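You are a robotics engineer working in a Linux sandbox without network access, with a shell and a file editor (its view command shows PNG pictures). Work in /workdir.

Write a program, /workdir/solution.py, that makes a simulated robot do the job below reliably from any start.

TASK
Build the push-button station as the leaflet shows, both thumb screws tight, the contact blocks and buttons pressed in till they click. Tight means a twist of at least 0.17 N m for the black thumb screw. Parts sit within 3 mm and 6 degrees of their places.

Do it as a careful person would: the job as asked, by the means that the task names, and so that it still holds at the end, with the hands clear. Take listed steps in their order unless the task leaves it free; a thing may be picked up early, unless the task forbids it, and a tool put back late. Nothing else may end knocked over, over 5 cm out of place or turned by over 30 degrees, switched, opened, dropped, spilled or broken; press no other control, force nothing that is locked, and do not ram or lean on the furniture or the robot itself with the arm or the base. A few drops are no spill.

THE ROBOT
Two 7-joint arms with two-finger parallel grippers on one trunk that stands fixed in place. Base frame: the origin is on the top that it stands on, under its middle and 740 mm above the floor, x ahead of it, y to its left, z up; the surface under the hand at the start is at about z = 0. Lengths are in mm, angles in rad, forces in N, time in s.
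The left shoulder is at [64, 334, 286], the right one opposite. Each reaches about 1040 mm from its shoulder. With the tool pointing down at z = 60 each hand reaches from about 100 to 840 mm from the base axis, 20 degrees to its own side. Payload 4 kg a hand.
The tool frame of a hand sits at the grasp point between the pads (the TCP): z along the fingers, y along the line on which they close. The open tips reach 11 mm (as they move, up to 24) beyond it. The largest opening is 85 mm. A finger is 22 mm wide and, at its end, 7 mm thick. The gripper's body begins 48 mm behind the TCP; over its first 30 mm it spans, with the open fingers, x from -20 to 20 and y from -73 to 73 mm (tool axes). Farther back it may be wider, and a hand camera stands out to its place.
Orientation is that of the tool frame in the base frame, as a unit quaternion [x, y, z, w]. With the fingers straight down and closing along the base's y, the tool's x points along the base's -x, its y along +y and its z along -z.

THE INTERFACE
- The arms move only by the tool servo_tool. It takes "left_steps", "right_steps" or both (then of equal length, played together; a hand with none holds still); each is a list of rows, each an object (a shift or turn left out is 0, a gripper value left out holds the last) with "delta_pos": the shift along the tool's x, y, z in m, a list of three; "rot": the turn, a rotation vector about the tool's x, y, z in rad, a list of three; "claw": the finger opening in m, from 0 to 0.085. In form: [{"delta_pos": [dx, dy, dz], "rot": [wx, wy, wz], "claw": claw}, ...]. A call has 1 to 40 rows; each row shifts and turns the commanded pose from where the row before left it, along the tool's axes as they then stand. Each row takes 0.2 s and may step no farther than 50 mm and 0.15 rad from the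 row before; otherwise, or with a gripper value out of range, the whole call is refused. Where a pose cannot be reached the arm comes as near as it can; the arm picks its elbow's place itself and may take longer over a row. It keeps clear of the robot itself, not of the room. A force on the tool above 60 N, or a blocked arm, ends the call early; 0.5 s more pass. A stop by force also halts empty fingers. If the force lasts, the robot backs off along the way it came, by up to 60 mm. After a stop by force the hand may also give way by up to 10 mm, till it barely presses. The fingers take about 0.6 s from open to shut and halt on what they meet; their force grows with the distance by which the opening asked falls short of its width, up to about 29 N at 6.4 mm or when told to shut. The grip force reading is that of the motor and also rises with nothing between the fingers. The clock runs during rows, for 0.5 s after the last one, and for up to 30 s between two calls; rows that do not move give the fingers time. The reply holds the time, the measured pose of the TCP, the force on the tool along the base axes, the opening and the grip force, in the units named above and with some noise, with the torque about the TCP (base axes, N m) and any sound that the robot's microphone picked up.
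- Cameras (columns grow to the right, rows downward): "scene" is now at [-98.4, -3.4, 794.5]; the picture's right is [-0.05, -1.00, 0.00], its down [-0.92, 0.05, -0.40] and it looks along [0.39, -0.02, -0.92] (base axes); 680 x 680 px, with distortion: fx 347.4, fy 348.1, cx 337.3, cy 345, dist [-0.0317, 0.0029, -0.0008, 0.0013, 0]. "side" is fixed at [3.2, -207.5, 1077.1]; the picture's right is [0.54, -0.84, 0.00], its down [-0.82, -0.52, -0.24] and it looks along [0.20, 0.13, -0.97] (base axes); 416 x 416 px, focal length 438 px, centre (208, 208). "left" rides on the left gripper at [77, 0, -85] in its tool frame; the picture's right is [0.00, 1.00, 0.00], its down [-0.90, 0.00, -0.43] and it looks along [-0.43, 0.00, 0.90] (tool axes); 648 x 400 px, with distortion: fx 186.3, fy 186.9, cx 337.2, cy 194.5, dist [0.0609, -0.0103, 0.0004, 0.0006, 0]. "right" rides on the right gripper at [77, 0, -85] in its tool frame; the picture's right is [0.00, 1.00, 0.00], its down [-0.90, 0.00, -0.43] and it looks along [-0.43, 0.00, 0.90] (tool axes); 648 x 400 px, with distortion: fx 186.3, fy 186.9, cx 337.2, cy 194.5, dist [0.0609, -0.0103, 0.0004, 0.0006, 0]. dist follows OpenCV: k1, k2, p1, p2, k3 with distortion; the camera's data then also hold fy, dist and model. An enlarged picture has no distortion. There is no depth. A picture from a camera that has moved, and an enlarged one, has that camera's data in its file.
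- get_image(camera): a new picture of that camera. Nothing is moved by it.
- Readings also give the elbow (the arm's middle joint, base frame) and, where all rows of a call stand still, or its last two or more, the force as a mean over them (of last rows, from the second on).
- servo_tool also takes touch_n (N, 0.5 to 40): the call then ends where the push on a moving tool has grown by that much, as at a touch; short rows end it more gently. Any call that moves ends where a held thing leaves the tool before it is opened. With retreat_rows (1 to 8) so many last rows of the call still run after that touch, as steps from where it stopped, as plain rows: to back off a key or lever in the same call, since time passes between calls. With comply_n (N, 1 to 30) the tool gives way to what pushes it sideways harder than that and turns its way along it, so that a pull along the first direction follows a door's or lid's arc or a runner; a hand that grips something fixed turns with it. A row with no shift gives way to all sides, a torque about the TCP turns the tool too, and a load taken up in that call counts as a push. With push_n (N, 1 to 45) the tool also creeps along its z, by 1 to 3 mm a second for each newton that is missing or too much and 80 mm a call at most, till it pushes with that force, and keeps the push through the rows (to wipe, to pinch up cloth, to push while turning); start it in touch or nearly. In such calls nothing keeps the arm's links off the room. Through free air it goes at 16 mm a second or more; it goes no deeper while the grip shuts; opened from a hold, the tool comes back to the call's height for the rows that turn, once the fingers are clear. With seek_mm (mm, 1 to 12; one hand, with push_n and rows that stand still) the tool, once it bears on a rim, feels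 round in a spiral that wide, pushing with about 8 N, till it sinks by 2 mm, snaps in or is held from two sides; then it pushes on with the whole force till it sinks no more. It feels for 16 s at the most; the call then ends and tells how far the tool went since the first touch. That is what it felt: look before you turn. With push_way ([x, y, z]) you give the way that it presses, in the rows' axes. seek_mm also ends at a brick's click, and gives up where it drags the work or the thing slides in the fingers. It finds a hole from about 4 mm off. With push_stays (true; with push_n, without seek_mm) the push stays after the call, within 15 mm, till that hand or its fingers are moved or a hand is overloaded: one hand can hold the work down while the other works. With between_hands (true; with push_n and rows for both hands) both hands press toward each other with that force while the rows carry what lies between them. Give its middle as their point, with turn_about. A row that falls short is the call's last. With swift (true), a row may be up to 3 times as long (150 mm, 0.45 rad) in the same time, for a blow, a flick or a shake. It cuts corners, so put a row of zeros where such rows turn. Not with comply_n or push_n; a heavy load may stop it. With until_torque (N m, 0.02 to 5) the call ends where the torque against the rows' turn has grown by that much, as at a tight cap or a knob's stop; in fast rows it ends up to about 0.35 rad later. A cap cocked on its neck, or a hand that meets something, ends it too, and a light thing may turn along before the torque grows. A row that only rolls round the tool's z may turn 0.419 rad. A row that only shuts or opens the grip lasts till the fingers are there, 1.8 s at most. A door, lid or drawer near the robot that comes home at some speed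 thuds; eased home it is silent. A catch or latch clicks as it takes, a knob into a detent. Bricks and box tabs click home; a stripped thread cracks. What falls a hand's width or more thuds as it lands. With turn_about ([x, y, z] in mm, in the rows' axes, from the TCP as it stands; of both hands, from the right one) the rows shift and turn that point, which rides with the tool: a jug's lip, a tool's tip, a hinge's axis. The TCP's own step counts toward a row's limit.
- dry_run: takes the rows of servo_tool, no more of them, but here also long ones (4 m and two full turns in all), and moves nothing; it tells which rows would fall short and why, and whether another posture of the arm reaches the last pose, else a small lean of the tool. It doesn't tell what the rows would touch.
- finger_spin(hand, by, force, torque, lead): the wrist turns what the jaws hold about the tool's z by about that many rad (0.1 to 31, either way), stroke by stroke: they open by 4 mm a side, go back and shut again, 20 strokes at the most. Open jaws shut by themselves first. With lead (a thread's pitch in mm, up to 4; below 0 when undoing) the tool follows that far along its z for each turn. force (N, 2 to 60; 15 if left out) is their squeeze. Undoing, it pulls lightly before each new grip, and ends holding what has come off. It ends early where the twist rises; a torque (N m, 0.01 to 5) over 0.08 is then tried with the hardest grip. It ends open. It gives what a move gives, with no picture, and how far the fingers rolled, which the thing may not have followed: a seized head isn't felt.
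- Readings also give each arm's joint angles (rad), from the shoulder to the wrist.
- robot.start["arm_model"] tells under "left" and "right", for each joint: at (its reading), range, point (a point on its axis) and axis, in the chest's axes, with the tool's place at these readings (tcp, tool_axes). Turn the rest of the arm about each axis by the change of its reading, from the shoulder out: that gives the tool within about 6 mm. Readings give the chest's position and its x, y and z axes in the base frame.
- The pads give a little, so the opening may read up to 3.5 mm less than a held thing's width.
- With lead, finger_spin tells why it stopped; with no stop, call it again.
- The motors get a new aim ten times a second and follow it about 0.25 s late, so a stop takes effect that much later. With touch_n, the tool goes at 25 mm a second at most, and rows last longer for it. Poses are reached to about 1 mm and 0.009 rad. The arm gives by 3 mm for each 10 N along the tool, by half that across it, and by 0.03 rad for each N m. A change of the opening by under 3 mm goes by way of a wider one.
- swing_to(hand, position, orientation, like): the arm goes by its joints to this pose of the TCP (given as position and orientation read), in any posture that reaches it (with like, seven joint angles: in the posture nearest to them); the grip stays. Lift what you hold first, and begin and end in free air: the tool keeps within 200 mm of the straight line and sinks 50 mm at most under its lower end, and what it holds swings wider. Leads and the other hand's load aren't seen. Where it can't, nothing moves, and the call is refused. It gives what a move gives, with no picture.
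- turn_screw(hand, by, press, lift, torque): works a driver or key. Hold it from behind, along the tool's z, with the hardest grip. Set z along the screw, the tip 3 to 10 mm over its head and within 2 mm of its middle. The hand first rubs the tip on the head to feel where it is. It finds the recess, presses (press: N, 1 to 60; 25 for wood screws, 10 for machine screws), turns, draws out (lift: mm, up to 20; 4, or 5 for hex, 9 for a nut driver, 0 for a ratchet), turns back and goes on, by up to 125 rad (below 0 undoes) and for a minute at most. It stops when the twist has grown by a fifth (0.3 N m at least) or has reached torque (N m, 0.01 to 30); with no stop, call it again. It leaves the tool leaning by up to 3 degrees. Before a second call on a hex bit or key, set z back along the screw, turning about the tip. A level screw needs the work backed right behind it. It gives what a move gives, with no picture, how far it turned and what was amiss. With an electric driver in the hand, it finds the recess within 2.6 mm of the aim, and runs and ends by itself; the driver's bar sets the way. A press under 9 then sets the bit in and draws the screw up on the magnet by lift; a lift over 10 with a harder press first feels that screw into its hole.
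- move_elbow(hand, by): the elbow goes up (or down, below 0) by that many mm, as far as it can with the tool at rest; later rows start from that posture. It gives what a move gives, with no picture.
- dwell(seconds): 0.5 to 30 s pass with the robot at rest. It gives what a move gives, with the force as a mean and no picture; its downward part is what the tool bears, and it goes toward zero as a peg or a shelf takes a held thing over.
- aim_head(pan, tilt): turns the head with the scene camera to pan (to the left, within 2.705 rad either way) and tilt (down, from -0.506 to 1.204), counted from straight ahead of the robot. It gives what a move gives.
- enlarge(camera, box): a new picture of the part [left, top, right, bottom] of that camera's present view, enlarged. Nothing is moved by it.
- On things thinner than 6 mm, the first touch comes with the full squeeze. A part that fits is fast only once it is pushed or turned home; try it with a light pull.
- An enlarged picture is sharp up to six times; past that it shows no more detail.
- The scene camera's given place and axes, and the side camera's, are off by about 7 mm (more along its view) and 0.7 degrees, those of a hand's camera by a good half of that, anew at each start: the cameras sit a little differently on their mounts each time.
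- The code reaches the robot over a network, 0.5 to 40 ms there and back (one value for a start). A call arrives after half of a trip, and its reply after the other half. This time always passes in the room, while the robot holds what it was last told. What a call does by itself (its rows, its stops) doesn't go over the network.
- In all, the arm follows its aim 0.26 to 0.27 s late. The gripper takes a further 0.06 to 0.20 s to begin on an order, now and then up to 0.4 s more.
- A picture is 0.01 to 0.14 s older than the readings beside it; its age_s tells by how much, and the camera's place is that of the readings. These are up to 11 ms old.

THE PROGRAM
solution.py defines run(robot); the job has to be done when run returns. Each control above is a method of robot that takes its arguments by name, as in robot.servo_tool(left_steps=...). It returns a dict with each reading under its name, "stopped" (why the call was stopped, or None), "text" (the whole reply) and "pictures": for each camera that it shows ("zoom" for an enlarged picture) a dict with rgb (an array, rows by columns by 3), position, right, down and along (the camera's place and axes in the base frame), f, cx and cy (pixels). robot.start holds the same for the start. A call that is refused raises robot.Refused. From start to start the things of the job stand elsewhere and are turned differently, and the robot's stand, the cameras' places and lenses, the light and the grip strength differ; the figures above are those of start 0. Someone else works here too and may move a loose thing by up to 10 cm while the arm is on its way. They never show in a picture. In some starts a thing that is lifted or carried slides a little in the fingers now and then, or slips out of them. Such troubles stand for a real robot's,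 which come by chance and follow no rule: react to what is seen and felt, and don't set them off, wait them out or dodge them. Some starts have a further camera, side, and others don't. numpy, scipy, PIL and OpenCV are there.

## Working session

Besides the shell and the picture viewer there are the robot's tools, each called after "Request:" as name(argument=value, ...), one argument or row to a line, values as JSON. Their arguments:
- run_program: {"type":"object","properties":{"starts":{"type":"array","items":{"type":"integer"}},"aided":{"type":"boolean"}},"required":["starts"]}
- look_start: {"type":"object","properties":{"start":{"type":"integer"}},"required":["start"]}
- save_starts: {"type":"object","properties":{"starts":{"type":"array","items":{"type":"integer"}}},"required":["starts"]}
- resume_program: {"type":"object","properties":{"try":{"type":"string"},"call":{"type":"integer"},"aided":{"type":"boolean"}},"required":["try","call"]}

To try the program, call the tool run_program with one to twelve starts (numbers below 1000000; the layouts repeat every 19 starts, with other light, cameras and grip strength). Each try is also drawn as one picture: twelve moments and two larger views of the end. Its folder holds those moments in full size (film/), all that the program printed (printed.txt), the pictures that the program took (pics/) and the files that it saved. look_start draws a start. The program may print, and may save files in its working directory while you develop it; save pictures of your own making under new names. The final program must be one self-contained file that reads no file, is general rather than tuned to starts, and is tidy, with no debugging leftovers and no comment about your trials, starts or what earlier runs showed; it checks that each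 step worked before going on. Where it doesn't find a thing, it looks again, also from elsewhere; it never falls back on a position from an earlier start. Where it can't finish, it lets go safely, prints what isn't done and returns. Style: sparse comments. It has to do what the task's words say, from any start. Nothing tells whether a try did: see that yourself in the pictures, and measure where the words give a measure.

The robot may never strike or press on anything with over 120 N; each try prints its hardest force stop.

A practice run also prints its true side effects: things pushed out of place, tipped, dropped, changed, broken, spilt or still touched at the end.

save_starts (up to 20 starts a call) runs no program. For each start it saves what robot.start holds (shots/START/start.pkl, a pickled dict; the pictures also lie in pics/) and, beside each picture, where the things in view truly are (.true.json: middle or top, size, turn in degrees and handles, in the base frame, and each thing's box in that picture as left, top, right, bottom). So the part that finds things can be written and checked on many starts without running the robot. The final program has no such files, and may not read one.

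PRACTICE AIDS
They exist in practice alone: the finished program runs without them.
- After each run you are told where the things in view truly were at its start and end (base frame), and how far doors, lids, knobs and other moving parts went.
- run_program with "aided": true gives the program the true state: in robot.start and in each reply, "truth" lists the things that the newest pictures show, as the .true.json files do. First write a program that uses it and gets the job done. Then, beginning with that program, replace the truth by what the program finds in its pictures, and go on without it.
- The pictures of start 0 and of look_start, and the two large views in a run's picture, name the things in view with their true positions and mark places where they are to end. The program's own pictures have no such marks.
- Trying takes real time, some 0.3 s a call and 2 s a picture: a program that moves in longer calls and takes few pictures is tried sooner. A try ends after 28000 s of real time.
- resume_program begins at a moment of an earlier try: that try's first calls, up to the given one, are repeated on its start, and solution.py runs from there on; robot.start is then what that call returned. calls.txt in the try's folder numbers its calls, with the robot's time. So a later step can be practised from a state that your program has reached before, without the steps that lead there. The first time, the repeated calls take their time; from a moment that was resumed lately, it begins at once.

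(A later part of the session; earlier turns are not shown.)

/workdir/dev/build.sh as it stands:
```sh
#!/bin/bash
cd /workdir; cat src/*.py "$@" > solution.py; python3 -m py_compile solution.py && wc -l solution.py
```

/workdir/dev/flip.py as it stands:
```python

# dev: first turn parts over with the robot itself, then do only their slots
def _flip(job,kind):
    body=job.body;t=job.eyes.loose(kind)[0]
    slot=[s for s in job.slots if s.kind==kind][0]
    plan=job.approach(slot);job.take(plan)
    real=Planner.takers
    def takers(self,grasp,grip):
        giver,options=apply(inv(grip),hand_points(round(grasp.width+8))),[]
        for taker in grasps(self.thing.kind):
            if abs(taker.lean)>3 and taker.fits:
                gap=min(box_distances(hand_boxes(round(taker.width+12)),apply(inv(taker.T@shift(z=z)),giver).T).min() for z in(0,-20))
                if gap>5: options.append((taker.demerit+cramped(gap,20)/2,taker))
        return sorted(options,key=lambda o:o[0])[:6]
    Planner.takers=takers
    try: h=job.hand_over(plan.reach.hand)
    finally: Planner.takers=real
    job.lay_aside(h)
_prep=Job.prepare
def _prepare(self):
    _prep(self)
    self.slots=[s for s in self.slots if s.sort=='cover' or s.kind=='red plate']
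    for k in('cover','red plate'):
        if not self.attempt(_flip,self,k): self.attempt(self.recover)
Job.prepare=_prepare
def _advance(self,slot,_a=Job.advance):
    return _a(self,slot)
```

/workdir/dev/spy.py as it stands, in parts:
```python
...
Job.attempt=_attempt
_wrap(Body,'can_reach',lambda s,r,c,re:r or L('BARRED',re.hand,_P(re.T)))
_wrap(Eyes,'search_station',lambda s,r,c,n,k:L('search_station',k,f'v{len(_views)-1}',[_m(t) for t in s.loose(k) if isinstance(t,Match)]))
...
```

```bash
cd /workdir && cat src/50_job.py
```

```text
# ---------------------------------------------------------------- the job

PLACES = ("left", "middle", "right")
PITCH = 0.8
# The twist asked for in each go at a screw, in N m: less in the last ones, should the fingers keep slipping.
TWISTS = (0.26,) * 6 + (0.22, 0.22, 0.2, 0.2)
TRIES = 14
# Spots from which to look for a part that the head's camera doesn't show: behind the shoulders first.
HAUNTS = [(190, 430), (190, -430), (400, 400), (400, -400), (450, 0), (180, 0), (320, 200), (320, -200), (320, 620), (560, 350), (560, -350)]


class Slot:
    """A part's place in the station. Above it, the part meets its opening at the height rim and is in it below entry."""

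    def __init__(self, kind, place, position, rim, entry, force):
        self.kind, self.sort, self.name = kind, kind.split()[-1], f"{place} {kind}".strip()
        self.T, self.rim, self.entry, self.force = shift(*position), rim, entry, force
        self.part, self.done, self.tries = None, False, 0


def leaflet_steps():
    top = BOX_TOP - COVER_LIP + COVER_TOP
    buttons = [Slot(f"{colour} button", place, (x, SEAT_Y, top + PLATE_TOP - STEM), STEM, 12, 20)
               for colour, place, x in zip(COLOURS, PLACES, SEATS)]
    return [*(Slot(f"{colour} block", place, (x, SEAT_Y, BOX_FLOOR), 5.5, 4, 20)
              for colour, place, x in zip(("green", "red", "green"), PLACES, SEATS)),
            Slot("cover", "", (0, 0, BOX_TOP - COVER_LIP), COVER_LIP, 1.5, 8),
            *(Slot("screw", place, (x, 0, 48.6), top - 48.6, 4, 4) for place, x in (("left", -SCREW_X), ("right", SCREW_X))),
            *(Slot(f"{colour} plate", place, (x, SEAT_Y - PLATE_HOLE, top), 2.0, 1.2, 4)
              for colour, place, x in zip(COLOURS, PLACES, SEATS)),
            buttons[0], buttons[2], buttons[1]]


class Job:
    def __init__(self, robot):
        self.body = Body(robot)
        self.room, self.eyes, self.slots = self.body.room, Eyes(self.body), leaflet_steps()
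        self.ready = False

    def goal(self, slot):
        covers = [] if slot.sort in ("block", "cover") else self.eyes.fitted("cover")
        return (covers[0].T @ shift(z=COVER_LIP - BOX_TOP) if covers else self.eyes.box.T) @ slot.T

    def height(self, hand, slot):
        """How far the held part is above its place."""
        return self.body.carried(hand).T[2, 3] - slot.T[2, 3]

    # Getting ready

    def prepare(self):
        body, eyes = self.body, self.eyes
        for hand in HANDS:
            if np.abs(body.joints(hand) - body.parked(hand)).max() > 0.3:
                body.glide(hand, shift(-40, 0, max(400 - body.aim[hand][2, 3], 20)) @ body.aim[hand])
        for hand in HANDS:
            body.swing(hand, body.parked(hand))
        body.note(body.robot.aim_head(pan=0.0, tilt=1.17))
        eyes.box.T = eyes.furnish().T
        for hand in HANDS:
            views = []
            for i, (x, y, distance) in enumerate(((-60, 0, 150), (0, 40, 110), (60, 0, 150), (0, -40, 110))):
                self.look_at(apply(eyes.box.T, [x, y, BOX_TOP]), [hand], distance, yaw_of(eyes.box.T) + i * np.pi / 2)
                views.append(eyes.view(hand, eyes.box.corners, 25))
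            eyes.calibrate(hand, views)
        self.stand_clear()
        eyes.calibrate_scene()
        eyes.furnish()
        self.hunt(list(PARTS), 2)
        self.ready = True

    def look_at(self, spot, *options):
        for _ in range(4):
            reach = Planner(self.body).lookout(spot, *options)
            if reach and self.body.bring(reach):
                self.body.rest(reach.hand)
                return reach.hand
        raise Trouble("there is no room to look")

    def stand_clear(self):
        for hand in HANDS:
            self.body.park(hand)

    def hunt(self, kinds, haunts=len(HAUNTS)):
        """Look over the table, and with the hands' cameras in its corners while any of these kinds is missing."""
        self.stand_clear()
        self.eyes.survey()
        for kind in set(kinds) & set(self.eyes.missing()) if self.ready else ():
            self.eyes.search_station(self.look_at(apply(self.eyes.box.T, [0, 0, BOX_TOP]), HANDS, 130), kind)
        for x, y in HAUNTS[:haunts]:
            if set(kinds) & set(self.eyes.missing()) and Planner(self.body).lookout(np.array([x, y, 0.0]), HANDS, 190):
                self.eyes.scan(self.look_at(np.array([x, y, 0.0]), HANDS, 190), np.array([x, y, 0.0]), 170)

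    # Taking and leaving

    def approach(self, slot):
        """Bring a hand over a part, and look and plan by turns till the plan stands."""
        body, studied = self.body, None
        for _ in range(14):
            if not self.eyes.loose(slot.kind):
                self.hunt([slot.kind])
            parts = self.eyes.loose(slot.kind)
            if not parts:
                raise Trouble(f"no {slot.kind} can be found")
            plan = plan_for(body, parts, self.goal(slot))
            if plan and plan.thing is studied:
                length, angle = apart(body.aim[plan.reach.hand], plan.reach.hover)
                if length < 25 and angle < 0.3:
                    if body.can_reach(plan.reach):
                        return plan
                    continue
            if plan:
                if not body.bring(plan.reach):
                    continue
                body.open(plan.reach.hand, max(plan.reach.opening, 60) if self.roomy(plan.reach) else plan.reach.opening)
                hand, studied = plan.reach.hand, plan.thing
            elif studied in parts:
                break
            else:
                hand, studied = self.look_at(parts[0].middle), parts[0]
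            self.eyes.study(hand, studied)
        self.room.barred.clear()
        raise Trouble(f"there is no way to take the {slot.kind}")

    def roomy(self, reach):
        return min(self.room.hand_room(self.room.cloud(), reach.hover, 60)) > 8

    def take(self, plan):
        body, hand, thing, grasp = self.body, plan.reach.hand, plan.thing, plan.grasp
        body.glide(hand, plan.reach.hover)
        if abs(body.width(hand) - plan.reach.opening) > 1:
            body.open(hand, plan.reach.opening)
        body.glide(hand, plan.reach.T @ shift(z=-42))
        if not self.eyes.confirm(hand, thing):
            raise Trouble(f"the {thing.kind} doesn't lie as it did")
        T = thing.T @ grasp.T
        self.grip(hand, thing, grasp, plan.reach.opening)
        body.glide(hand, shift(z=12) @ T, step=4)
        body.glide(hand, shift(z=70) @ T)
        self.inspect_grip(hand)

    def grip(self, hand, thing, grasp, opening):
        body, T = self.body, thing.T @ grasp.T
        body.glide(hand, T @ shift(z=-38))
        body.trim(hand, T @ shift(z=-38), 0.8)
        if body.glide(hand, T @ shift(z=-1), touch=4) and apart(body.tool(hand), T)[0] > 3.5:
            raise Trouble(f"the fingers met something before the {thing.kind}")
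        body.trim(hand, T, 0.45)
        body.open(hand, 0)
        if not -4 < body.width(hand) - grasp.width < 2.5:
            body.open(hand, opening)
            raise Trouble(f"the fingers missed the {thing.kind}")
        # The shutting fingers centre the part and square it up.
        grip = inv(body.tool(hand)) @ thing.T
        pinch = apply(grip @ grasp.T, [0, 0, tip_length(grasp.width) - 4])
        closing = (grip @ grasp.T)[:3, 1]
        grip = shift(pinch[0], 0, pinch[2]) @ turn(*np.cross(closing, [0, 1, 0])) @ shift(*-pinch) @ grip
        body.load[hand], thing.held = Load(thing, grasp, grip), True

    def hand_over(self, hand):
        """Pass an upturned part to the other hand; return the hand that then holds it."""
        body, taker = self.body, other(hand)
        for _ in range(5):
            thing, grasp, grip = body.load[hand]
            exchange = Planner(body, thing).exchange(hand, grasp, grip)
            if not exchange:
                break
            if not body.bring(exchange.giver):
                continue
            body.open(taker, exchange.taker.opening)
            body.carried(hand).held = False
            try:
                arrived = body.bring(exchange.taker, alone=False)
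            finally:
                thing.held = True
            if arrived and body.can_reach(exchange.taker, 0):
                self.inspect_grip(hand)
                try:
                    self.grip(taker, body.carried(hand), exchange.grasp, exchange.taker.opening)
                except Trouble:
                    self.back_off(taker)
                    raise
                body.open(hand, grasp.width + 8)
                body.load[hand] = None
                self.back_off(hand)
                self.inspect_grip(taker)
                return taker
        raise Trouble(f"there is no way to turn the {thing.kind} over")

    def holds(self, hand):
        load = self.body.load[hand]
        return bool(load) and self.body.width(hand) > 0.3 * load.grasp.width

    def inspect_grip(self, hand):
        if not self.holds(hand):
            raise Trouble(f"the {self.body.load[hand].thing.kind} has left the fingers")
        if not self.eyes.in_hand(hand):
            raise Trouble(f"the {self.body.load[hand].thing.kind} sits strangely in the fingers")

    def let_go(self, hand, opening):
        body = self.body
        body.ease(hand)
        thing = body.carried(hand)
        body.open(hand, opening)
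        body.load[hand], thing.held = None, False
        self.back_off(hand)

    def back_off(self, hand):
        start = self.body.aim[hand]
        self.body.glide(hand, start @ shift(z=-15), step=5)
        self.body.glide(hand, start @ shift(z=-HOVER))

    def lay_aside(self, hand):
        body = self.body
        for _ in range(6):
            thing, grasp, grip = body.load[hand]
            reach = Planner(body, thing).siding(hand, grasp, grip)
            if not reach:
                break
            if not body.bring(reach):
                continue
            body.rest(hand)
            body.carried(hand)
            self.eyes.scan(hand, reach.T[:3, 3], 125)
            if Planner(body, thing).vacant(reach, grasp, grip) and body.can_reach(reach):
                body.glide(hand, shift(z=15) @ reach.T)
                body.glide(hand, shift(z=-6) @ reach.T, step=2, touch=2)
                self.let_go(hand, reach.opening)
                thing.shifted = True
                return self.eyes.study(hand, thing)
        raise Trouble(f"there is no place to put the {thing.kind} down")

    # Fitting

    def deliver(self, hand, slot):
        """Put the held part in its place. Say whether it is there; if not, it is still held."""
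        body, clear = self.body, (62 if slot.sort in ("block", "cover") else 80) - slot.T[2, 3]
        for _ in range(5):
            thing, grasp, grip = body.load[hand]
            planner, goal = Planner(body, thing), self.goal(slot)
            reach = planner.berth(hand, grasp, grip, goal) or planner.berth(hand, grasp, grip, goal := shift(z=1.5) @ goal)
            if not reach:
                return False
            spin = inv(goal) @ reach.T @ grip

            def above(height):
                return shift(z=height) @ self.goal(slot) @ spin @ inv(body.load[hand].grip)

            if not (body.bring(reach) and body.can_reach(reach)):
                continue
            body.glide(hand, above(clear))
            self.inspect_grip(hand)
            if not self.eyes.station(hand, self.goal(slot)[:3, 3]):
                raise Trouble("the box doesn't stand as it did")
            if apart(above(0), reach.T)[0] > 3.5 or apart(above(0), reach.T)[1] > 0.1:
                body.glide(hand, shift(z=30) @ body.aim[hand])
                continue
            body.glide(hand, above(clear))
            if self.lower(hand, slot, above):
                slot.part, thing.fitted = thing, True
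                self.finish(hand, slot, reach)
                return True
            body.ease(hand)
            body.glide(hand, shift(z=8) @ body.aim[hand], step=3)
            body.glide(hand, reach.hover)
            self.inspect_grip(hand)
        return False

    def lower(self, hand, slot, above):
        """Feel the held part into its opening; say whether it went in."""
        def entered():
            return "snap" in body.sounds or self.height(hand, slot) < slot.entry

        body = self.body
        body.sounds = ""
        body.trim(hand, body.aim[hand], 0.8)
        if body.glide(hand, above(slot.rim + 3), touch=4) and self.height(hand, slot) > slot.rim + 4.5:
            return False
        body.trim(hand, above(slot.rim + 3))
        body.press(hand, min(slot.force, 8), 7 + int(slot.rim / 2))
        if not entered() and slot.sort == "block":
            body.push(hand, 15, 5)
        if not entered():
            body.push(hand, max(slot.force, 8), 10, seek_mm=3)
        if not self.holds(hand):
            raise Trouble(f"the {slot.kind} has left the fingers")
        return entered()

    def finish(self, hand, slot, reach):
        """With the part in its place and still held: fasten it if this grasp will do, let go, and look."""
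        body, thing = self.body, slot.part
        if slot.sort in ("block", "button"):
            if "snap" not in body.sounds:
                body.press(hand, slot.force)
            slot.done = "snap" in body.sounds
        elif slot.sort == "screw":
            if lean_of(body.aim[hand]) < 0.06 and Planner(body, thing).sweep(body.aim[hand], 36) > 5:
                body.load[hand], thing.held, thing.T = None, False, self.goal(slot)
                self.tighten(hand, slot)
        else:
            slot.done = True
        if body.load[hand]:
            self.let_go(hand, reach.opening)
        else:
            self.back_off(hand)
        self.check(hand, slot)

    def tighten(self, hand, slot):
        """Turn the screw till the twist has been reached twice, setting the hand back on its axis between the goes."""
        body, turned, stops = self.body, 0, 0
        for torque in TWISTS:
            stopped = body.note(body.robot.finger_spin(hand=hand, by=12.0, force=20.0, torque=torque, lead=PITCH))
            body.aim[hand], turned = body.tool(hand), turned + body.reply["fingers rolled"]
            stops += "torque asked" in (stopped or "")
            if stops == 2:
                slot.done = True
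                return
            tips = max(21 - turned * PITCH / (2 * np.pi), 17.5)
            T = levelled(body.tool(hand) @ DOWN) @ DOWN
            T[:3, 3] = apply(self.goal(slot), [0, 0, tips + tip_length(22.5)])
            body.glide(hand, T, step=2)
            body.trim(hand, T, 0.5)

    def check(self, hand, slot):
        """Look whether the part sits in its place; if not, it counts as loose again."""
        thing, goal = slot.part, self.goal(slot)
        if slot.sort == "screw":
            thing.T = goal @ shift(z=-4.6 * slot.done)
        T = self.eyes.seat(hand, thing)
        if T is not None:
            thing.T, off = T, inv(goal) @ T
            if slot.sort in ("block", "button", "screw") or np.linalg.norm(off[:3, 3]) < 1.6 and tilt_of(off) < 0.045:
                return
        slot.part, slot.done, thing.fitted = None, False, False

    def fasten(self, slot):
        """Press a part home with the fingertips, or take a screw from straight above and tighten it."""
        body, thing, screw = self.body, slot.part, slot.sort == "screw"
        top = 21.5 if screw else thing.shape.corners[:, 2].max()
        planner = Planner(body, thing)
        reach = planner.overhead(top, 22.5 if screw else 0)
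        if not reach:
            raise Trouble(f"the {slot.name} can't be reached from above")
        hand, offset = reach.hand, inv(self.goal(slot)) @ reach.T
        offset[:2, 3] = 0
        if not (body.bring(reach) and body.can_reach(reach)):
            return
        body.open(hand, 40 if screw else 0)
        if not self.eyes.station(hand, thing.middle):
            raise Trouble("the box doesn't stand as it did")
        T = self.goal(slot) @ offset
        body.glide(hand, shift(z=25) @ T)
        body.glide(hand, shift(z=0 if screw else 4) @ T, touch=4)
        body.trim(hand, body.aim[hand])
        if screw:
            self.tighten(hand, slot)
        else:
            body.sounds = ""
            for force in (12, 25, 38):
                if "snap" not in body.sounds:
                    body.press(hand, force)
            slot.done = "snap" in body.sounds
            body.ease(hand)
            thing.T = shift(z=body.tool(hand)[2, 3] - T[2, 3]) @ thing.T
        self.back_off(hand)
        self.check(hand, slot)

    # Putting things right

    def free_hands(self):
        body = self.body
        for hand in HANDS:
            body.rest(hand)
            body.ease(hand)
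            body.aim[hand], load = body.tool(hand), body.load[hand]
            if load and load.thing.fitted:
                self.let_go(hand, body.width(hand) + 6)
            elif load and self.holds(hand):
                body.glide(hand, shift(z=max(0, 135 - body.aim[hand][2, 3])) @ body.aim[hand], step=10)
                self.lay_aside(hand)
            else:
                if load:
                    self.room.things.remove(load.thing)
                    body.load[hand] = None
                if body.aim[hand][2, 3] < 120:
                    self.back_off(hand)

    def review(self):
        """See that the box stands where it did, and that the parts which only lie in their places are still there."""
        for again in (False, True):
            if again:
                self.stand_clear()
                self.eyes.find_station()
            spot = apply(self.eyes.box.T, [0, 0, BOX_TOP])
            hand = self.look_at(spot, HANDS, 110)
            if self.eyes.station(hand, spot):
                break
        held = {slot.kind.replace("button", "plate").replace("screw", "cover")
                for slot in self.slots if slot.part and slot.sort in ("button", "screw")}
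        for slot in self.slots:
            if slot.part and (not slot.done or slot.sort in ("cover", "plate") and slot.kind not in held):
                self.check(hand, slot)

    def recover(self):
        self.free_hands()
        if self.ready:
            self.hunt([])
            self.review()

    def put_down(self):
        """As a last resort, lower what is held till it rests on something, and let go."""
        for hand in HANDS:
            if self.holds(hand):
                self.body.glide(hand, shift(z=-self.body.carried(hand).corners[:, 2].min() - 3) @ self.body.aim[hand], touch=2)
                self.let_go(hand, self.body.width(hand) + 10)

    def attempt(self, step, *arguments):
        try:
            step(*arguments)
        except Exception as trouble:
            print(f"Trouble: {trouble}")
            return False
        return True

    def advance(self, slot):
        if not self.ready:
            return self.prepare()
        if slot.part:
            return self.fasten(slot)
        plan = self.approach(slot)
        self.take(plan)
        hand = self.hand_over(plan.reach.hand) if plan.purpose == "pass" else plan.reach.hand
        if plan.purpose == "aside" or not self.deliver(hand, slot):
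            self.lay_aside(hand)

    def undone(self):
        return [slot for slot in self.slots if not slot.done]

    def work(self):
        while self.undone() and self.undone()[0].tries < TRIES:
            slot = self.undone()[0]
            slot.tries += 1
            if not self.attempt(self.advance, slot) and not self.attempt(self.recover):
                self.attempt(self.put_down)
                self.attempt(self.recover)
        self.attempt(self.put_down)
        self.attempt(self.stand_clear)


def run(robot):
    job = Job(robot)
    job.work()
    print("Not done: " + ", ".join(slot.name for slot in job.undone()) if job.undone() else "The station is built.")
```

```bash
cd /workdir && dev/build.sh dev/spy.py dev/flip.py && cat dev/lg.sh && cat dev/vw.py && du -sh runs && df -h . | tail -1
```

```text
2376 solution.py
#!/bin/bash
# lg.sh RUN from to : log lines between two call numbers
awk -v a=$2 -v b=$3 '$1+0>=a && $1+0<=b' /workdir/runs/$1*/log.txt | grep -v -E "${4:-trim |adopt .* no }" | cut -c1-${5:-210}
# usage: vw.py RUN v1 v2 ... [-s scale] [-c cols] [-r raw] [-a all things]
import sys
exec(open('/workdir/dev/lib.py').read())
class Cam: pass
def views(run):
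    import glob
    run=glob.glob(f'/workdir/runs/{run}*')[0]
    return pickle.load(open(run+'/views.pkl','rb'))
def mkview(d):
    c=Cam();c.mount=d['mount'];c.table=d['table']
    rgb=np.ascontiguousarray(cv2.imdecode(d['jpg'],1)[...,::-1])
    return View(dict(rgb=rgb,f=d['f'],cx=d['centre'][0],cy=d['centre'][1]),c,d['base'],d['width'])
def things_of(d):
    out=[]
    for k,T,f,h in d['things']:
        t=Thing(k,T);t.fitted,t.held=f,h;out.append(t)
    return out
if __name__=='__main__':
    a=sys.argv[1:];opt={'-s':1.0,'-c':2}
    for o in list(opt):
        if o in a: i=a.index(o);opt[o]=float(a[i+1]);del a[i:i+2]
    raw='-r' in a;al='-a' in a;a=[x for x in a if x not in('-r','-a')]
    D=views(a[0]);ims=[];labs=[]
    for n in a[1:]:
        r=raw or n.endswith('r');n=n.rstrip('r');d=D['views'][int(n)];v=mkview(d)
        items=[] if r else [(SHAPES[k],T) for k,T in d.get('show',[])]
        if al and not r: items+=[(SHAPES[k],T) for k,T,f,h in d['things'] if not h and v.inside(v.pixels(T[:3,3]),-100)]
        ims.append(overlay(v,items,1));labs.append(f"v{n} {d['name']} {d['by']}")
    montage('/workdir/dev/out.png',ims,int(opt['-c']),opt['-s'],labs)
805M	runs
/dev/vda        252G  2.4G   79G   3% /
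```

Request:
run_program(
  starts=[191,194],
)

```text
start 191: the program ran to its end; ended at 381 s after 239 calls; force stops 0; side effects: none; picture: runs/022_start191/film.png
truly, at the start (base frame, mm): station box middle [290.0, -27.0, 25.0], turned -9.0 degrees; station cover middle [411.0, 317.0, 14.0], turned 137.0 degrees; green legend plate middle [274.0, -285.0, 22.0], turned -89.0 degrees; red legend plate middle [275.0, -353.0, 22.0], turned -89.0 degrees; blue legend plate middle [273.0, -217.0, 22.0], turned -89.0 degrees; green contact block middle [357.0, 166.0, 27.0], turned -111.0 degrees; red contact block middle [177.0, -171.0, 17.0], turned -79.0 degrees; green contact block middle [345.0, -142.0, 17.0], turned 179.0 degrees; black thumb screw middle [198.0, 339.0, 16.0], turned -90.0 degrees; black thumb screw middle [256.0, 381.0, 16.0], turned -180.0 degrees; green push button middle [422.0, -373.0, 27.0], turned -42.0 degrees; red push button middle [208.0, -372.0, 25.0], turned -22.0 degrees; blue push button middle [344.0, -468.0, 17.0], turned 116.0 degrees; button station leaflet middle [577.0, -52.0, 133.0], turned -85.0 degrees; button board middle [328.0, -284.0, 16.0], turned -89.0 degrees; contact board middle [334.0, 191.0, 13.0], turned -89.0 degrees
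truly, at the end (base frame, mm): station box middle [290.0, -27.0, 25.0], turned -9.0 degrees; station cover middle [290.0, -27.0, 53.0], turned -9.0 degrees; green legend plate middle [274.0, -285.0, 22.0], turned -89.0 degrees; red legend plate middle [290.0, -26.0, 63.0], turned -9.0 degrees; blue legend plate middle [273.0, -217.0, 22.0], turned -89.0 degrees; green contact block middle [357.0, 166.0, 27.0], turned -111.0 degrees; red contact block middle [177.0, -171.0, 17.0], turned -79.0 degrees; green contact block middle [345.0, -142.0, 17.0], turned 179.0 degrees; black thumb screw middle [198.0, 339.0, 16.0], turned -90.0 degrees; black thumb screw middle [256.0, 381.0, 16.0], turned -180.0 degrees; green push button middle [422.0, -373.0, 27.0], turned -42.0 degrees; red push button middle [208.0, -372.0, 25.0], turned -22.0 degrees; blue push button middle [344.0, -468.0, 17.0], turned 116.0 degrees
98 ['', ''] _flip: TypeError('<lambda>() takes 4 positional arguments but 5 were given')
151 ['', ''] _flip: TypeError('<lambda>() takes 4 positional arguments but 5 were given')
The station is built.

start 194: the program ran to its end; ended at 387 s after 241 calls; force stops 0; side effects: none; picture: runs/022_start194/film.png
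truly, at the start (base frame, mm): station box middle [304.0, -60.0, 25.0], turned -90.0 degrees; station cover middle [406.0, 142.0, 16.0], turned -94.0 degrees; green legend plate middle [260.0, -307.0, 22.0], turned -90.0 degrees; red legend plate middle [260.0, -375.0, 22.0], turned -90.0 degrees; blue legend plate middle [260.0, -239.0, 22.0], turned -90.0 degrees; green contact block middle [368.0, 303.0, 27.0], turned 164.0 degrees; red contact block middle [338.0, 150.0, 27.0], turned -45.0 degrees; green contact block middle [266.0, 352.0, 17.0], turned 154.0 degrees; black thumb screw middle [313.0, 346.0, 16.0], turned 70.0 degrees; black thumb screw middle [249.0, 269.0, 26.0], turned -174.0 degrees; green push button middle [332.0, -348.0, 27.0], turned 71.0 degrees; red push button middle [294.0, -448.0, 25.0], turned 85.0 degrees; blue push button middle [192.0, -91.0, 17.0], turned 134.0 degrees; button station leaflet middle [587.0, -48.0, 133.0], turned -87.0 degrees; contact board middle [319.0, 200.0, 13.0], turned -90.0 degrees; button board middle [314.0, -308.0, 16.0], turned -90.0 degrees
truly, at the end (base frame, mm): station box middle [304.0, -60.0, 25.0], turned -90.0 degrees; station cover middle [305.0, -60.0, 53.0], turned -90.0 degrees; green legend plate middle [260.0, -307.0, 22.0], turned -90.0 degrees; red legend plate middle [306.0, -60.0, 63.0], turned -90.0 degrees; blue legend plate middle [260.0, -239.0, 22.0], turned -90.0 degrees; green contact block middle [368.0, 303.0, 27.0], turned 164.0 degrees; red contact block middle [338.0, 150.0, 27.0], turned -45.0 degrees; green contact block middle [266.0, 352.0, 17.0], turned 154.0 degrees; black thumb screw middle [313.0, 346.0, 16.0], turned 70.0 degrees; black thumb screw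 middle [249.0, 269.0, 26.0], turned -174.0 degrees; green push button middle [332.0, -348.0, 27.0], turned 71.0 degrees; red push button middle [294.0, -448.0, 25.0], turned 85.0 degrees; blue push button middle [192.0, -91.0, 17.0], turned 134.0 degrees
84 ['', ''] _flip: TypeError('<lambda>() takes 4 positional arguments but 5 were given')
134 ['', ''] _flip: TypeError('<lambda>() takes 4 positional arguments but 5 were given')
The station is built.
```

```bash
cd /workdir && sed -i "s/lambda s,r,c,re:r or/lambda s,r,c,re,*a:r or/" dev/spy.py && dev/build.sh dev/spy.py dev/flip.py && dev/lg.sh 022_start194 60 135 | head -70
```

```text
2376 solution.py
  63    118 scan right v33 [404.2 142.4  16.7] gone [] missing []
  64    118 refresh v38 True cover [405.5 141.9  14.7] t5 s0.98 c9658 sc14828 moved [ 1.4 -0.5 -2. ]
  65    118 refresh v39 True red block [337.8 149.8  26.6] t0 s0.89 c714 sc1466 moved [ 0.2 -0.9 -0. ]
  65    118 PLAN cover right cost 1.0/0.0 w57.8+22 lean 0 slant 5 fit at [405.5 141.9  14.7] 0.1s
  66    118 == take 
  69    123 confirm v40 True s0.97 moved [ 0.2 -0.2  0.3]
  76    131 in_hand v41 True change [-0.1 -0.3 -0.2] [ 0.2  0.  -0.2] vs nominal [ 0.2 -0.3 -0.6] [ 0.2  0.1 -0.2] ['0.90/9061', '0.90/8926'] w 58.2
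  76    131 == hand_over 
  78    134 REFUSED swing_to it found no way there; nothing moved
  84    154 EXCEPTION Traceback (most recent call last):
  84    154 == recover
  87    157 == lay_aside 
  92    172 scan right v42 [ 549.8 -377.9   23.9] gone [] missing []
  95    176 touch left 6.5 [340.4 245.3   0.6] t0.2 y179.9 F [ 0.9 -0.7 -1.5]
  99    180 scan right v43 [ 550.2 -399.6    6.3] gone [] missing []
 100    180 refresh v44 True cover [ 549.7 -399.4    5.8] t0 s0.92 c9452 sc13997 moved [-0.5  0.2 -0.5]
 100    180 == hunt 
 102    185 scan scene v45 [320.   0.   0.] gone [] missing []
 103    185 scan scene v46 [320. 330.   0.] gone [] missing []
 104    185 scan scene v47 [ 320. -330.    0.] gone [] missing []
 104    185 == review
 107    194 station v48 True [-0.09  0.28 -0.33  0.    0.    0.  ] [0.9800000190734863]
 107    194 PLAN red plate left cost 1.6/0.0 w11.8+22 lean 7 slant 8 fit at [ 259.2 -374.2   25. ] 0.3s
 110    201 scan left v49 [ 259.2 -374.2   25. ] gone [] missing []
 111    201 refresh v50 True red plate [ 259.9 -374.9   21.7] t0 s0.96 c629 sc1889 moved [ 0.8 -0.8 -3.3]
 112    201 refresh v51 True green plate [ 260.3 -306.7   21.7] t0 s0.98 c80 sc1254 moved [-0.5  1.1 -0. ]
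 113    201 refresh v52 True green button [ 331.6 -347.4   27.2] t0 s0.94 c302 sc1026 moved [-0.5  0.5 -0. ]
 114    201 refresh v53 True red button [ 294.7 -447.5   25.9] t3 s0.78 c929 sc1272 moved [-0.3  0.5  1.3]
 114    201 PLAN red plate left cost 1.0/0.0 w11.8+22 lean 7 slant 8 fit at [ 259.9 -374.9   21.7] 0.2s
 115    201 == take 
 119    207 confirm v54 True s0.99 moved [-0.1 -0.1  0.1]
 128    217 in_hand v55 True change [-0.1 -0.  -0. ] [-0.3 -0.7  0. ] vs nominal [ 0.1 -0.   0. ] [-0.3 -0.6  0. ] ['0.94/587', '0.96/586'] w 11.8
 128    217 == hand_over 
 134    234 EXCEPTION Traceback (most recent call last):
 134    234 == recover
```

Request:
run_program(
  starts=[191,194],
)

```text
start 191: the program ran to its end; ended at 452 s after 232 calls; force stops 0; side effects: pb cover is still touched; picture: runs/023_start191/film.png
truly, at the start (base frame, mm): station box middle [290.0, -27.0, 25.0], turned -9.0 degrees; station cover middle [411.0, 317.0, 14.0], turned 137.0 degrees; green legend plate middle [274.0, -285.0, 22.0], turned -89.0 degrees; red legend plate middle [275.0, -353.0, 22.0], turned -89.0 degrees; blue legend plate middle [273.0, -217.0, 22.0], turned -89.0 degrees; green contact block middle [357.0, 166.0, 27.0], turned -111.0 degrees; red contact block middle [177.0, -171.0, 17.0], turned -79.0 degrees; green contact block middle [345.0, -142.0, 17.0], turned 179.0 degrees; black thumb screw middle [198.0, 339.0, 16.0], turned -90.0 degrees; black thumb screw middle [256.0, 381.0, 16.0], turned -180.0 degrees; green push button middle [422.0, -373.0, 27.0], turned -42.0 degrees; red push button middle [208.0, -372.0, 25.0], turned -22.0 degrees; blue push button middle [344.0, -468.0, 17.0], turned 116.0 degrees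; button station leaflet middle [577.0, -52.0, 133.0], turned -85.0 degrees; button board middle [328.0, -284.0, 16.0], turned -89.0 degrees; contact board middle [334.0, 191.0, 13.0], turned -89.0 degrees
truly, at the end (base frame, mm): station box middle [291.0, -18.0, 25.0], turned -4.0 degrees; station cover middle [460.0, -329.0, 681.0], turned 1.0 degrees; green legend plate middle [274.0, -288.0, 22.0], turned -89.0 degrees; red legend plate middle [550.0, 275.0, 5.0], turned -90.0 degrees; blue legend plate middle [273.0, -220.0, 22.0], turned -89.0 degrees; green contact block middle [357.0, 166.0, 27.0], turned -111.0 degrees; red contact block middle [177.0, -171.0, 17.0], turned -79.0 degrees; green contact block middle [350.0, -156.0, 17.0], turned -179.0 degrees; black thumb screw middle [198.0, 339.0, 16.0], turned -90.0 degrees; black thumb screw middle [256.0, 381.0, 16.0], turned -180.0 degrees; green push button middle [422.0, -377.0, 27.0], turned -42.0 degrees; red push button middle [208.0, -372.0, 25.0], turned -22.0 degrees; blue push button middle [344.0, -468.0, 17.0], turned 116.0 degrees
92 ['', ''] _flip: Trouble('there is no place to put the cover down')
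95 [] recover: Trouble('there is no place to put the cover down')
131 ['', ''] _flip: Trouble('the fingers met something before the red plate')
149 [] recover: Trouble('there is no place to put the cover down')
155 ['cover'] advance: Trouble('no cover can be found')
158 [] recover: Trouble('there is no place to put the cover down')
159 [] put_down: Trouble('the right hand fell short')
162 [] recover: Trouble('there is no place to put the cover down')
168 ['cover'] advance: Trouble('no cover can be found')
171 [] recover: Trouble('there is no place to put the cover down')
172 [] put_down: Trouble('the right hand fell short')
175 [] recover: Trouble('there is no place to put the cover down')
179 ['cover'] advance: Trouble('no cover can be found')
182 [] recover: Trouble('there is no place to put the cover down')
183 [] put_down: Trouble('the right hand fell short')
186 [] recover: Trouble('there is no place to put the cover down')
190 ['cover'] advance: Trouble('no cover can be found')
193 [] recover: Trouble('there is no place to put the cover down')
194 [] put_down: Trouble('the right hand fell short')
197 [] recover: Trouble('there is no place to put the cover down')
201 ['cover'] advance: Trouble('no cover can be found')
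204 [] recover: Trouble('there is no place to put the cover down')
205 [] put_down: Trouble('the right hand fell short')
208 [] recover: Trouble('there is no place to put the cover down')
212 ['cover'] advance: Trouble('no cover can be found')
215 [] recover: Trouble('there is no place to put the cover down')
216 [] put_down: Trouble('the right hand fell short')
219 [] recover: Trouble('there is no place to put the cover down')
223 ['cover'] advance: Trouble('no cover can be found')
226 [] recover: Trouble('there is no place to put the cover down')
227 [] put_down: Trouble('the right hand fell short')
230 [] recover: Trouble('there is no place to put the cover down')
231 [] put_down: Trouble('the right hand fell short')
Not done: cover, middle red plate

start 194: the program ran to its end; ended at 507 s after 313 calls; force stops 0; side effects: none; picture: runs/023_start194/film.png
truly, at the start (base frame, mm): station box middle [304.0, -60.0, 25.0], turned -90.0 degrees; station cover middle [406.0, 142.0, 16.0], turned -94.0 degrees; green legend plate middle [260.0, -307.0, 22.0], turned -90.0 degrees; red legend plate middle [260.0, -375.0, 22.0], turned -90.0 degrees; blue legend plate middle [260.0, -239.0, 22.0], turned -90.0 degrees; green contact block middle [368.0, 303.0, 27.0], turned 164.0 degrees; red contact block middle [338.0, 150.0, 27.0], turned -45.0 degrees; green contact block middle [266.0, 352.0, 17.0], turned 154.0 degrees; black thumb screw middle [313.0, 346.0, 16.0], turned 70.0 degrees; black thumb screw middle [249.0, 269.0, 26.0], turned -174.0 degrees; green push button middle [332.0, -348.0, 27.0], turned 71.0 degrees; red push button middle [294.0, -448.0, 25.0], turned 85.0 degrees; blue push button middle [192.0, -91.0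, 17.0], turned 134.0 degrees; button station leaflet middle [587.0, -48.0, 133.0], turned -87.0 degrees; contact board middle [319.0, 200.0, 13.0], turned -90.0 degrees; button board middle [314.0, -308.0, 16.0], turned -90.0 degrees
truly, at the end (base frame, mm): station box middle [304.0, -60.0, 25.0], turned -90.0 degrees; station cover middle [304.0, -60.0, 53.0], turned -90.0 degrees; green legend plate middle [260.0, -307.0, 22.0], turned -90.0 degrees; red legend plate middle [306.0, -60.0, 63.0], turned -90.0 degrees; blue legend plate middle [260.0, -239.0, 22.0], turned -90.0 degrees; green contact block middle [368.0, 303.0, 27.0], turned 164.0 degrees; red contact block middle [338.0, 150.0, 27.0], turned -45.0 degrees; green contact block middle [266.0, 352.0, 17.0], turned 154.0 degrees; black thumb screw middle [313.0, 346.0, 16.0], turned 70.0 degrees; black thumb screw middle [249.0, 269.0, 26.0], turned -174.0 degrees; green push button middle [332.0, -348.0, 27.0], turned 71.0 degrees; red push button middle [294.0, -448.0, 25.0], turned 85.0 degrees; blue push button middle [192.0, -91.0, 17.0], turned 134.0 degrees
The station is built.
```

```bash
cd /workdir && dev/lg.sh 023_start194 74 320 "trim |adopt .* no |refresh|scan " 260 | head -90; echo ======; dev/lg.sh 023_start191 60 150 "trim |adopt .* no |refresh" 260 | head -60
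```

```text
  85    147 in_hand v41 True change [0.3 0.1 0.1] [-0.3  0.1  0.1] vs nominal [1.6 0.1 0.2] [-0.3  0.5  0.1] ['0.88/8344', '0.87/8256'] w 57.9
  85    147 == hand_over 
  91    162 in_hand v42 True change [ 0.3 -0.  -0.3] [-0.1  0.3  0.3] vs nominal [ 1.8  0.1 -0. ] [-0.4  0.7  0.4] ['0.78/6390', '0.77/6532'] w 57.9
 101    174 in_hand v43 True change [0.6 0.2 0.6] [ 0.1 -0.1  0.6] vs nominal [0.6 0.2 0.1] [0.1 0.2 0.6] ['0.71/2946', '0.74/3086'] w 58.1
 101    174 == lay_aside 
 104    183 REFUSED swing_to it found no way there; nothing moved
 112    200 touch left 9.2 [340.3 245.8  14.9] t179.7 y-137.0 F [ 0.2  0.1 -2.1]
 117    204 PLAN red plate left cost 2.0/0.0 w11.8+22 lean 7 slant 8 fit at [ 260.3 -375.4   21.7] 0.5s
 125    217 PLAN red plate left cost 1.0/0.0 w11.8+22 lean 7 slant 8 fit at [ 260.1 -375.4   21.7] 0.2s
 126    217 == take 
 130    222 confirm v52 True s0.99 moved [-0.2  0.2  0. ]
 143    236 in_hand v53 True change [-0.   0.1  0.1] [-0.  -0.4 -0.2] vs nominal [0.  0.1 0.1] [-0.  -0.5 -0.2] ['0.97/700', '0.98/723'] w 11.8
 143    236 == hand_over 
 145    239 REFUSED swing_to it found no way there; nothing moved
 152    255 in_hand v54 True change [-0.   0.   0.1] [-0.1 -0.4  0. ] vs nominal [0.  0.1 0.2] [-0.1 -0.9 -0.1] ['0.98/922', '0.92/794'] w 11.8
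 170    274 in_hand v55 True change [0.  0.1 0.2] [ 0.3  1.  -0.1] vs nominal [0.5 0.1 0.2] [ 0.3  1.  -0.1] ['0.97/1216', '0.98/1273'] w 36.1
 170    274 == lay_aside 
 178    299 touch left 6.2 [ -59.9 -128.7   10. ] t179.8 y-80.2 F [-1.1 -0.2  1. ]
 183    303 == end left green block part False done False real 334
 183    303 == begin cover try 1
 183    303 PLAN cover right cost 7.2/1.4 w57.8+6 lean -180 slant 1 pass at [ 550.5 -399.5    6.6] 3.5s
 189    316 PLAN cover right cost 6.3/1.2 w57.8+6 lean -180 slant 1 pass at [ 550.7 -399.4    7. ] 2.5s
 190    316 == take 
 193    321 confirm v61 True s0.90 moved [-0.4 -0.5  0.2]
 204    333 in_hand v62 True change [-0.3 -0.   0.1] [-0.2 -0.1 -0.1] vs nominal [-0.5 -0.   0.2] [-0.2  0.1 -0.1] ['0.77/8324', '0.77/8310'] w 58.1
 204    333 == hand_over 
 211    350 in_hand v63 True change [ 0.1 -0.1 -0.2] [ 0.1 -0.  -0.2] vs nominal [-0.4 -0.2  0.1] [-0.2  0.1 -0.2] ['0.80/3624', '0.80/3546'] w 58.1
 224    365 in_hand v64 True change [-0.2  0.1  0.7] [-0.   0.8 -0.1] vs nominal [-0.1  0.1  0.6] [-0.   0.7 -0.1] ['0.80/6095', '0.78/5887'] w 57.9
 224    365 == deliver  cover
 227    373 REFUSED swing_to it found no way there; nothing moved
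 233    389 in_hand v65 True change [-0.  -0.2  0.6] [ 0.1  0.3 -0. ] vs nominal [-0.1 -0.1  1.2] [ 0.   1.  -0.1] ['0.80/5896', '0.63/4267'] w 57.9
 234    389 station v66 True [-0.    0.32 -0.12  0.    0.    0.  ] [0.9100000262260437]
 246    402 push 8  [ 0.5 -0.5 46.1] t0.1 y-0.1 F [-1.4  1.2  4.1] w 57.9 
 247    404 push 1  [ 0.3 -0.6 46.1] t0.1 y-0.2 F [-0.3  0.2 -0.4] w 57.9 
 251    408 seat v67 cover s0.90 [-0.1 -0.2 46.4] t0.1 y-0.4
 251    408 == end cover part True done True real 482
 251    408 == begin middle red plate try 1
 251    408 PLAN red plate left cost 7.1/0.5 w35.8+9 lean -180 slant 4 pass at [175.4  -0.3   4. ] 2.4s
 255    419 PLAN red plate left cost 6.7/0.4 w35.8+9 lean -180 slant 1 pass at [174.6   0.6   3. ] 0.8s
 259    423 PLAN red plate left cost 5.9/0.2 w35.8+9 lean -180 slant 0 pass at [175.4  -1.1   4.9] 0.8s
 260    423 == take 
 264    427 confirm v72 True s0.69 moved [ 0.1  0.1 -0. ]
 273    437 in_hand v73 True change [-0.   0.2  0.4] [-0.1 -4.  -0.1] vs nominal [-0.1  0.2  0.4] [-0.1 -4.3 -0.1] ['0.98/1222', '0.98/1220'] w 36.1
 273    437 == hand_over 
 279    451 in_hand v74 True change [-0.2 -0.   0.4] [-0.1 -0.3  0.1] vs nominal [-0.3  0.1  0.8] [-0.2 -4.6 -0. ] ['0.98/1317', '0.97/1206'] w 36.1
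 289    463 in_hand v75 True change [-0.2  0.3 -0.3] [-1.6 -0.1  0.1] vs nominal [-0.5  0.3 -0.4] [-1.6 -0.4  0.1] ['0.96/695', '0.94/745'] w 12.1
 289    463 == deliver  middle red plate
 295    482 in_hand v76 True change [-0.1  0.   0. ] [-0.8  0.6 -0.1] vs nominal [-0.7  0.3 -0.4] [-2.4  0.3  0.1] ['0.96/965', '0.97/1016'] w 12.1
 296    482 station v77 True [ 0.34 -0.69  0.21  0.01  0.17  0.01] [1.0, 0.8600000143051147]
 308    496 push 4  [-0.1  2.1 57.8] t0.3 y-0.7 F [-0.1  0.1  2.2] w 12.1 
 312    500 seat v78 red plate s0.98 [-0.2  2.2 57.6] t0.4 y-0.6
 312    500 == end middle red plate part True done True real 584
 312    500 == put_down
 313    507 END real 588
======
  62    125 scan left v36 [411.6 317.   13.2] gone [] missing []
  63    125 PLAN cover left cost 0.5/0.0 w57.8+14 lean 0 slant 10 fit at [410.5 316.4  12.3] 0.2s
  64    125 == take 
  67    128 confirm v38 True s0.94 moved [ 0.2 -0.2  0.2]
  73    135 in_hand v39 True change [ 0.4 -0.3 -0. ] [ 0.1  0.3 -0.1] vs nominal [ 0.3 -0.3  0.5] [ 0.1  0.2 -0.1] ['0.87/8973', '0.87/9026'] w 57.9
  73    135 == hand_over 
  79    156 in_hand v40 True change [-0.  -0.  -0.2] [0.1 0.7 0.2] vs nominal [ 0.3 -0.3  0.3] [0.2 0.8 0.1] ['0.75/5064', '0.64/4556'] w 57.9
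  92    171 in_hand v41 True change [-0.5  0.3  0.3] [0.3 0.5 0.6] vs nominal [-0.7  0.3  0.1] [0.3 0.3 0.6] ['0.74/1008', '0.70/1123'] w 58.1
  92    171 == lay_aside 
  92    171 TROUBLE there is no place to put the cover down
  92    171 == recover
  95    174 == lay_aside 
  95    174 TROUBLE there is no place to put the cover down
  95    174 PLAN red plate left cost 1.7/0.0 w11.8+22 lean 7 slant 8 fit at [ 272.6 -351.1   25.6] 0.5s
 101    192 scan left v42 [ 272.6 -351.1   25.6] gone [] missing []
 104    192 PLAN red plate left cost 1.0/0.0 w11.8+22 lean 7 slant 8 fit at [ 275.4 -352.4   21.7] 0.1s
 105    192 == take 
 109    197 confirm v46 True s0.98 moved [-0.1 -0.2  0.2]
 119    208 in_hand v47 True change [-0.1  0.   0.1] [-0.2 -0.8  0.1] vs nominal [-0.2  0.   0.2] [-0.2 -0.9  0.1] ['0.92/601', '0.90/593'] w 12.0
 119    208 == hand_over 
 126    227 in_hand v48 True change [-0.1 -0.   0.2] [-0.2  0.3 -0.2] vs nominal [-0.4  0.   0.3] [-0.4 -0.6 -0.1] ['0.92/718', '0.87/673'] w 12.0
 129    231 touch left 18.9 [ 86.5   9.4 112.5] t90.9 y95.5 F [-0.5 -0.5 -2.2]
 129    231 TROUBLE the fingers met something before the red plate
 131    234 == recover
 133    235 == lay_aside 
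 139    248 scan left v49 [567.3 278.1  32.1] gone [] missing []
 142    252 touch left 5.7 [211.4 337.5  -0.3] t0.1 y-81.5 F [0.1 0.1 1. ]
 146    257 scan left v50 [550.1 275.    4.6] gone [] missing []
 149    259 == lay_aside 
 149    259 TROUBLE there is no place to put the cover down
 149    259 == end left green block part False done False real 319
 149    259 == begin cover try 1
 149    259 == hunt 
```

View /workdir/runs/023_start194/film.png

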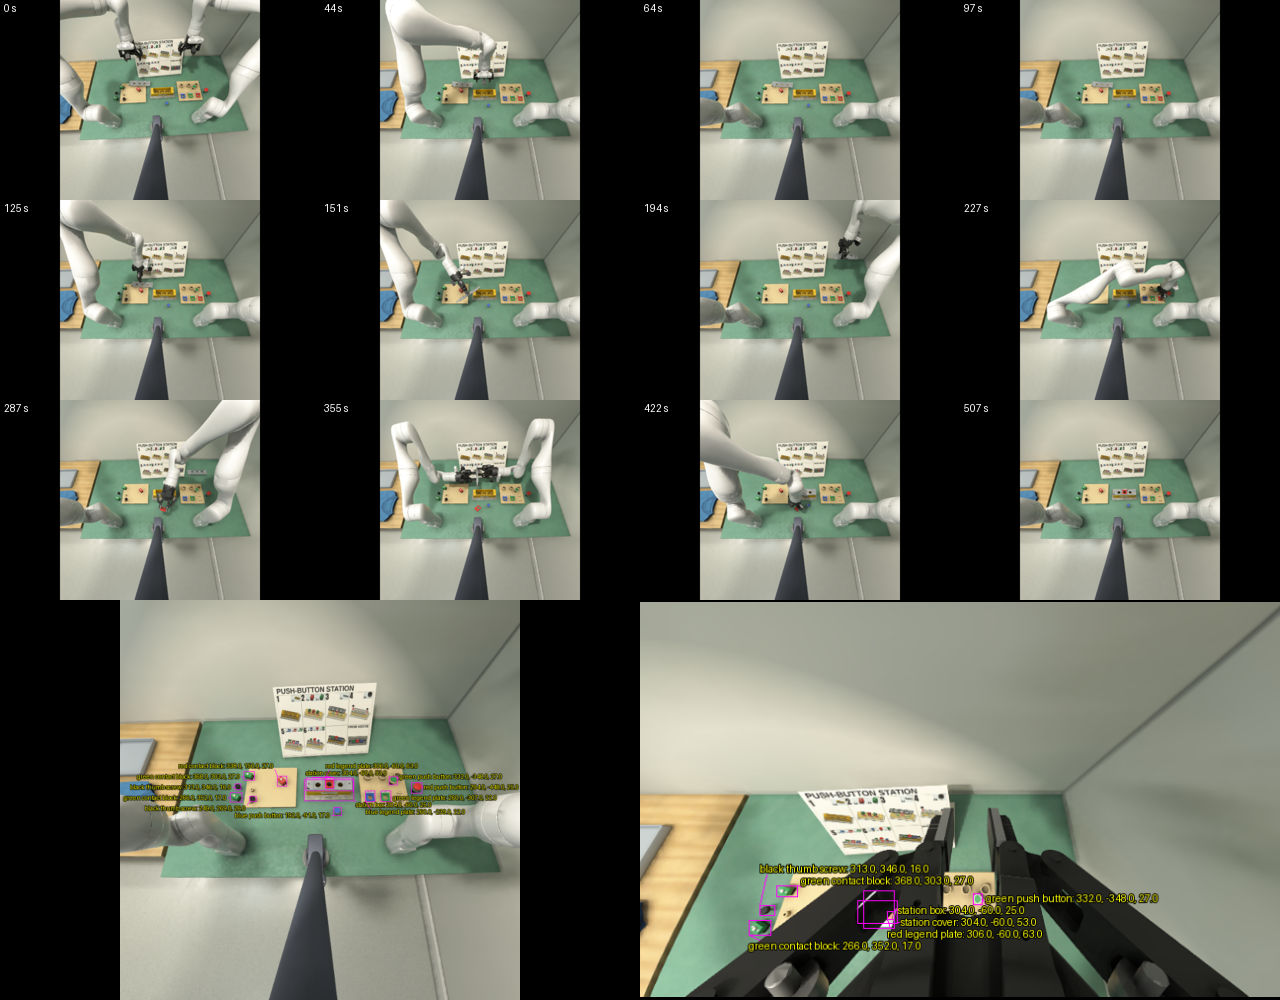

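```bash
cd /workdir && sed -n 85,150p runs/023_start191/calls.txt | cut -c1-260
```

```text
85 163.7 s servo_tool
86 164.6 s servo_tool
87 165.6 s servo_tool
88 167.2 s servo_tool
89 168.4 s servo_tool
90 169.7 s servo_tool
91 171.1 s servo_tool
92 171.1 s enlarge
93 172.2 s servo_tool
94 173.0 s servo_tool
95 173.9 s servo_tool
96 182.8 s swing_to
97 184.7 s swing_to
98 189.8 s swing_to
99 191.3 s swing_to
100 192.5 s servo_tool
101 192.5 s enlarge
102 192.6 s enlarge
103 192.9 s enlarge
104 193.3 s enlarge
105 193.7 s dry_run
106 194.7 s servo_tool
107 195.8 s servo_tool
108 196.9 s servo_tool
109 196.9 s enlarge
110 197.9 s servo_tool
111 200.0 s servo_tool
112 200.9 s servo_tool
113 201.9 s servo_tool
114 202.8 s servo_tool
115 203.8 s servo_tool
116 205.1 s servo_tool
117 206.4 s servo_tool
118 207.6 s servo_tool
119 207.6 s enlarge
120 210.0 s swing_to
121 216.2 s swing_to
122 217.7 s swing_to
123 218.6 s servo_tool
124 226.8 s swing_to
125 226.8 s dry_run
126 226.8 s enlarge
127 228.2 s servo_tool
128 229.1 s servo_tool
129 230.8 s servo_tool
130 232.4 s servo_tool
131 233.7 s servo_tool
132 234.5 s servo_tool
133 235.4 s servo_tool
134 238.9 s swing_to
135 241.6 s swing_to
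136 244.8 s swing_to
137 247.5 s swing_to
138 248.2 s servo_tool
139 248.2 s enlarge
140 248.5 s dry_run
141 249.8 s servo_tool
142 252.4 s servo_tool
143 253.7 s servo_tool
144 255.3 s servo_tool
145 256.6 s servo_tool
146 256.6 s enlarge
147 256.8 s enlarge
148 258.0 s servo_tool
149 258.9 s servo_tool
150 265.0 s swing_to
```

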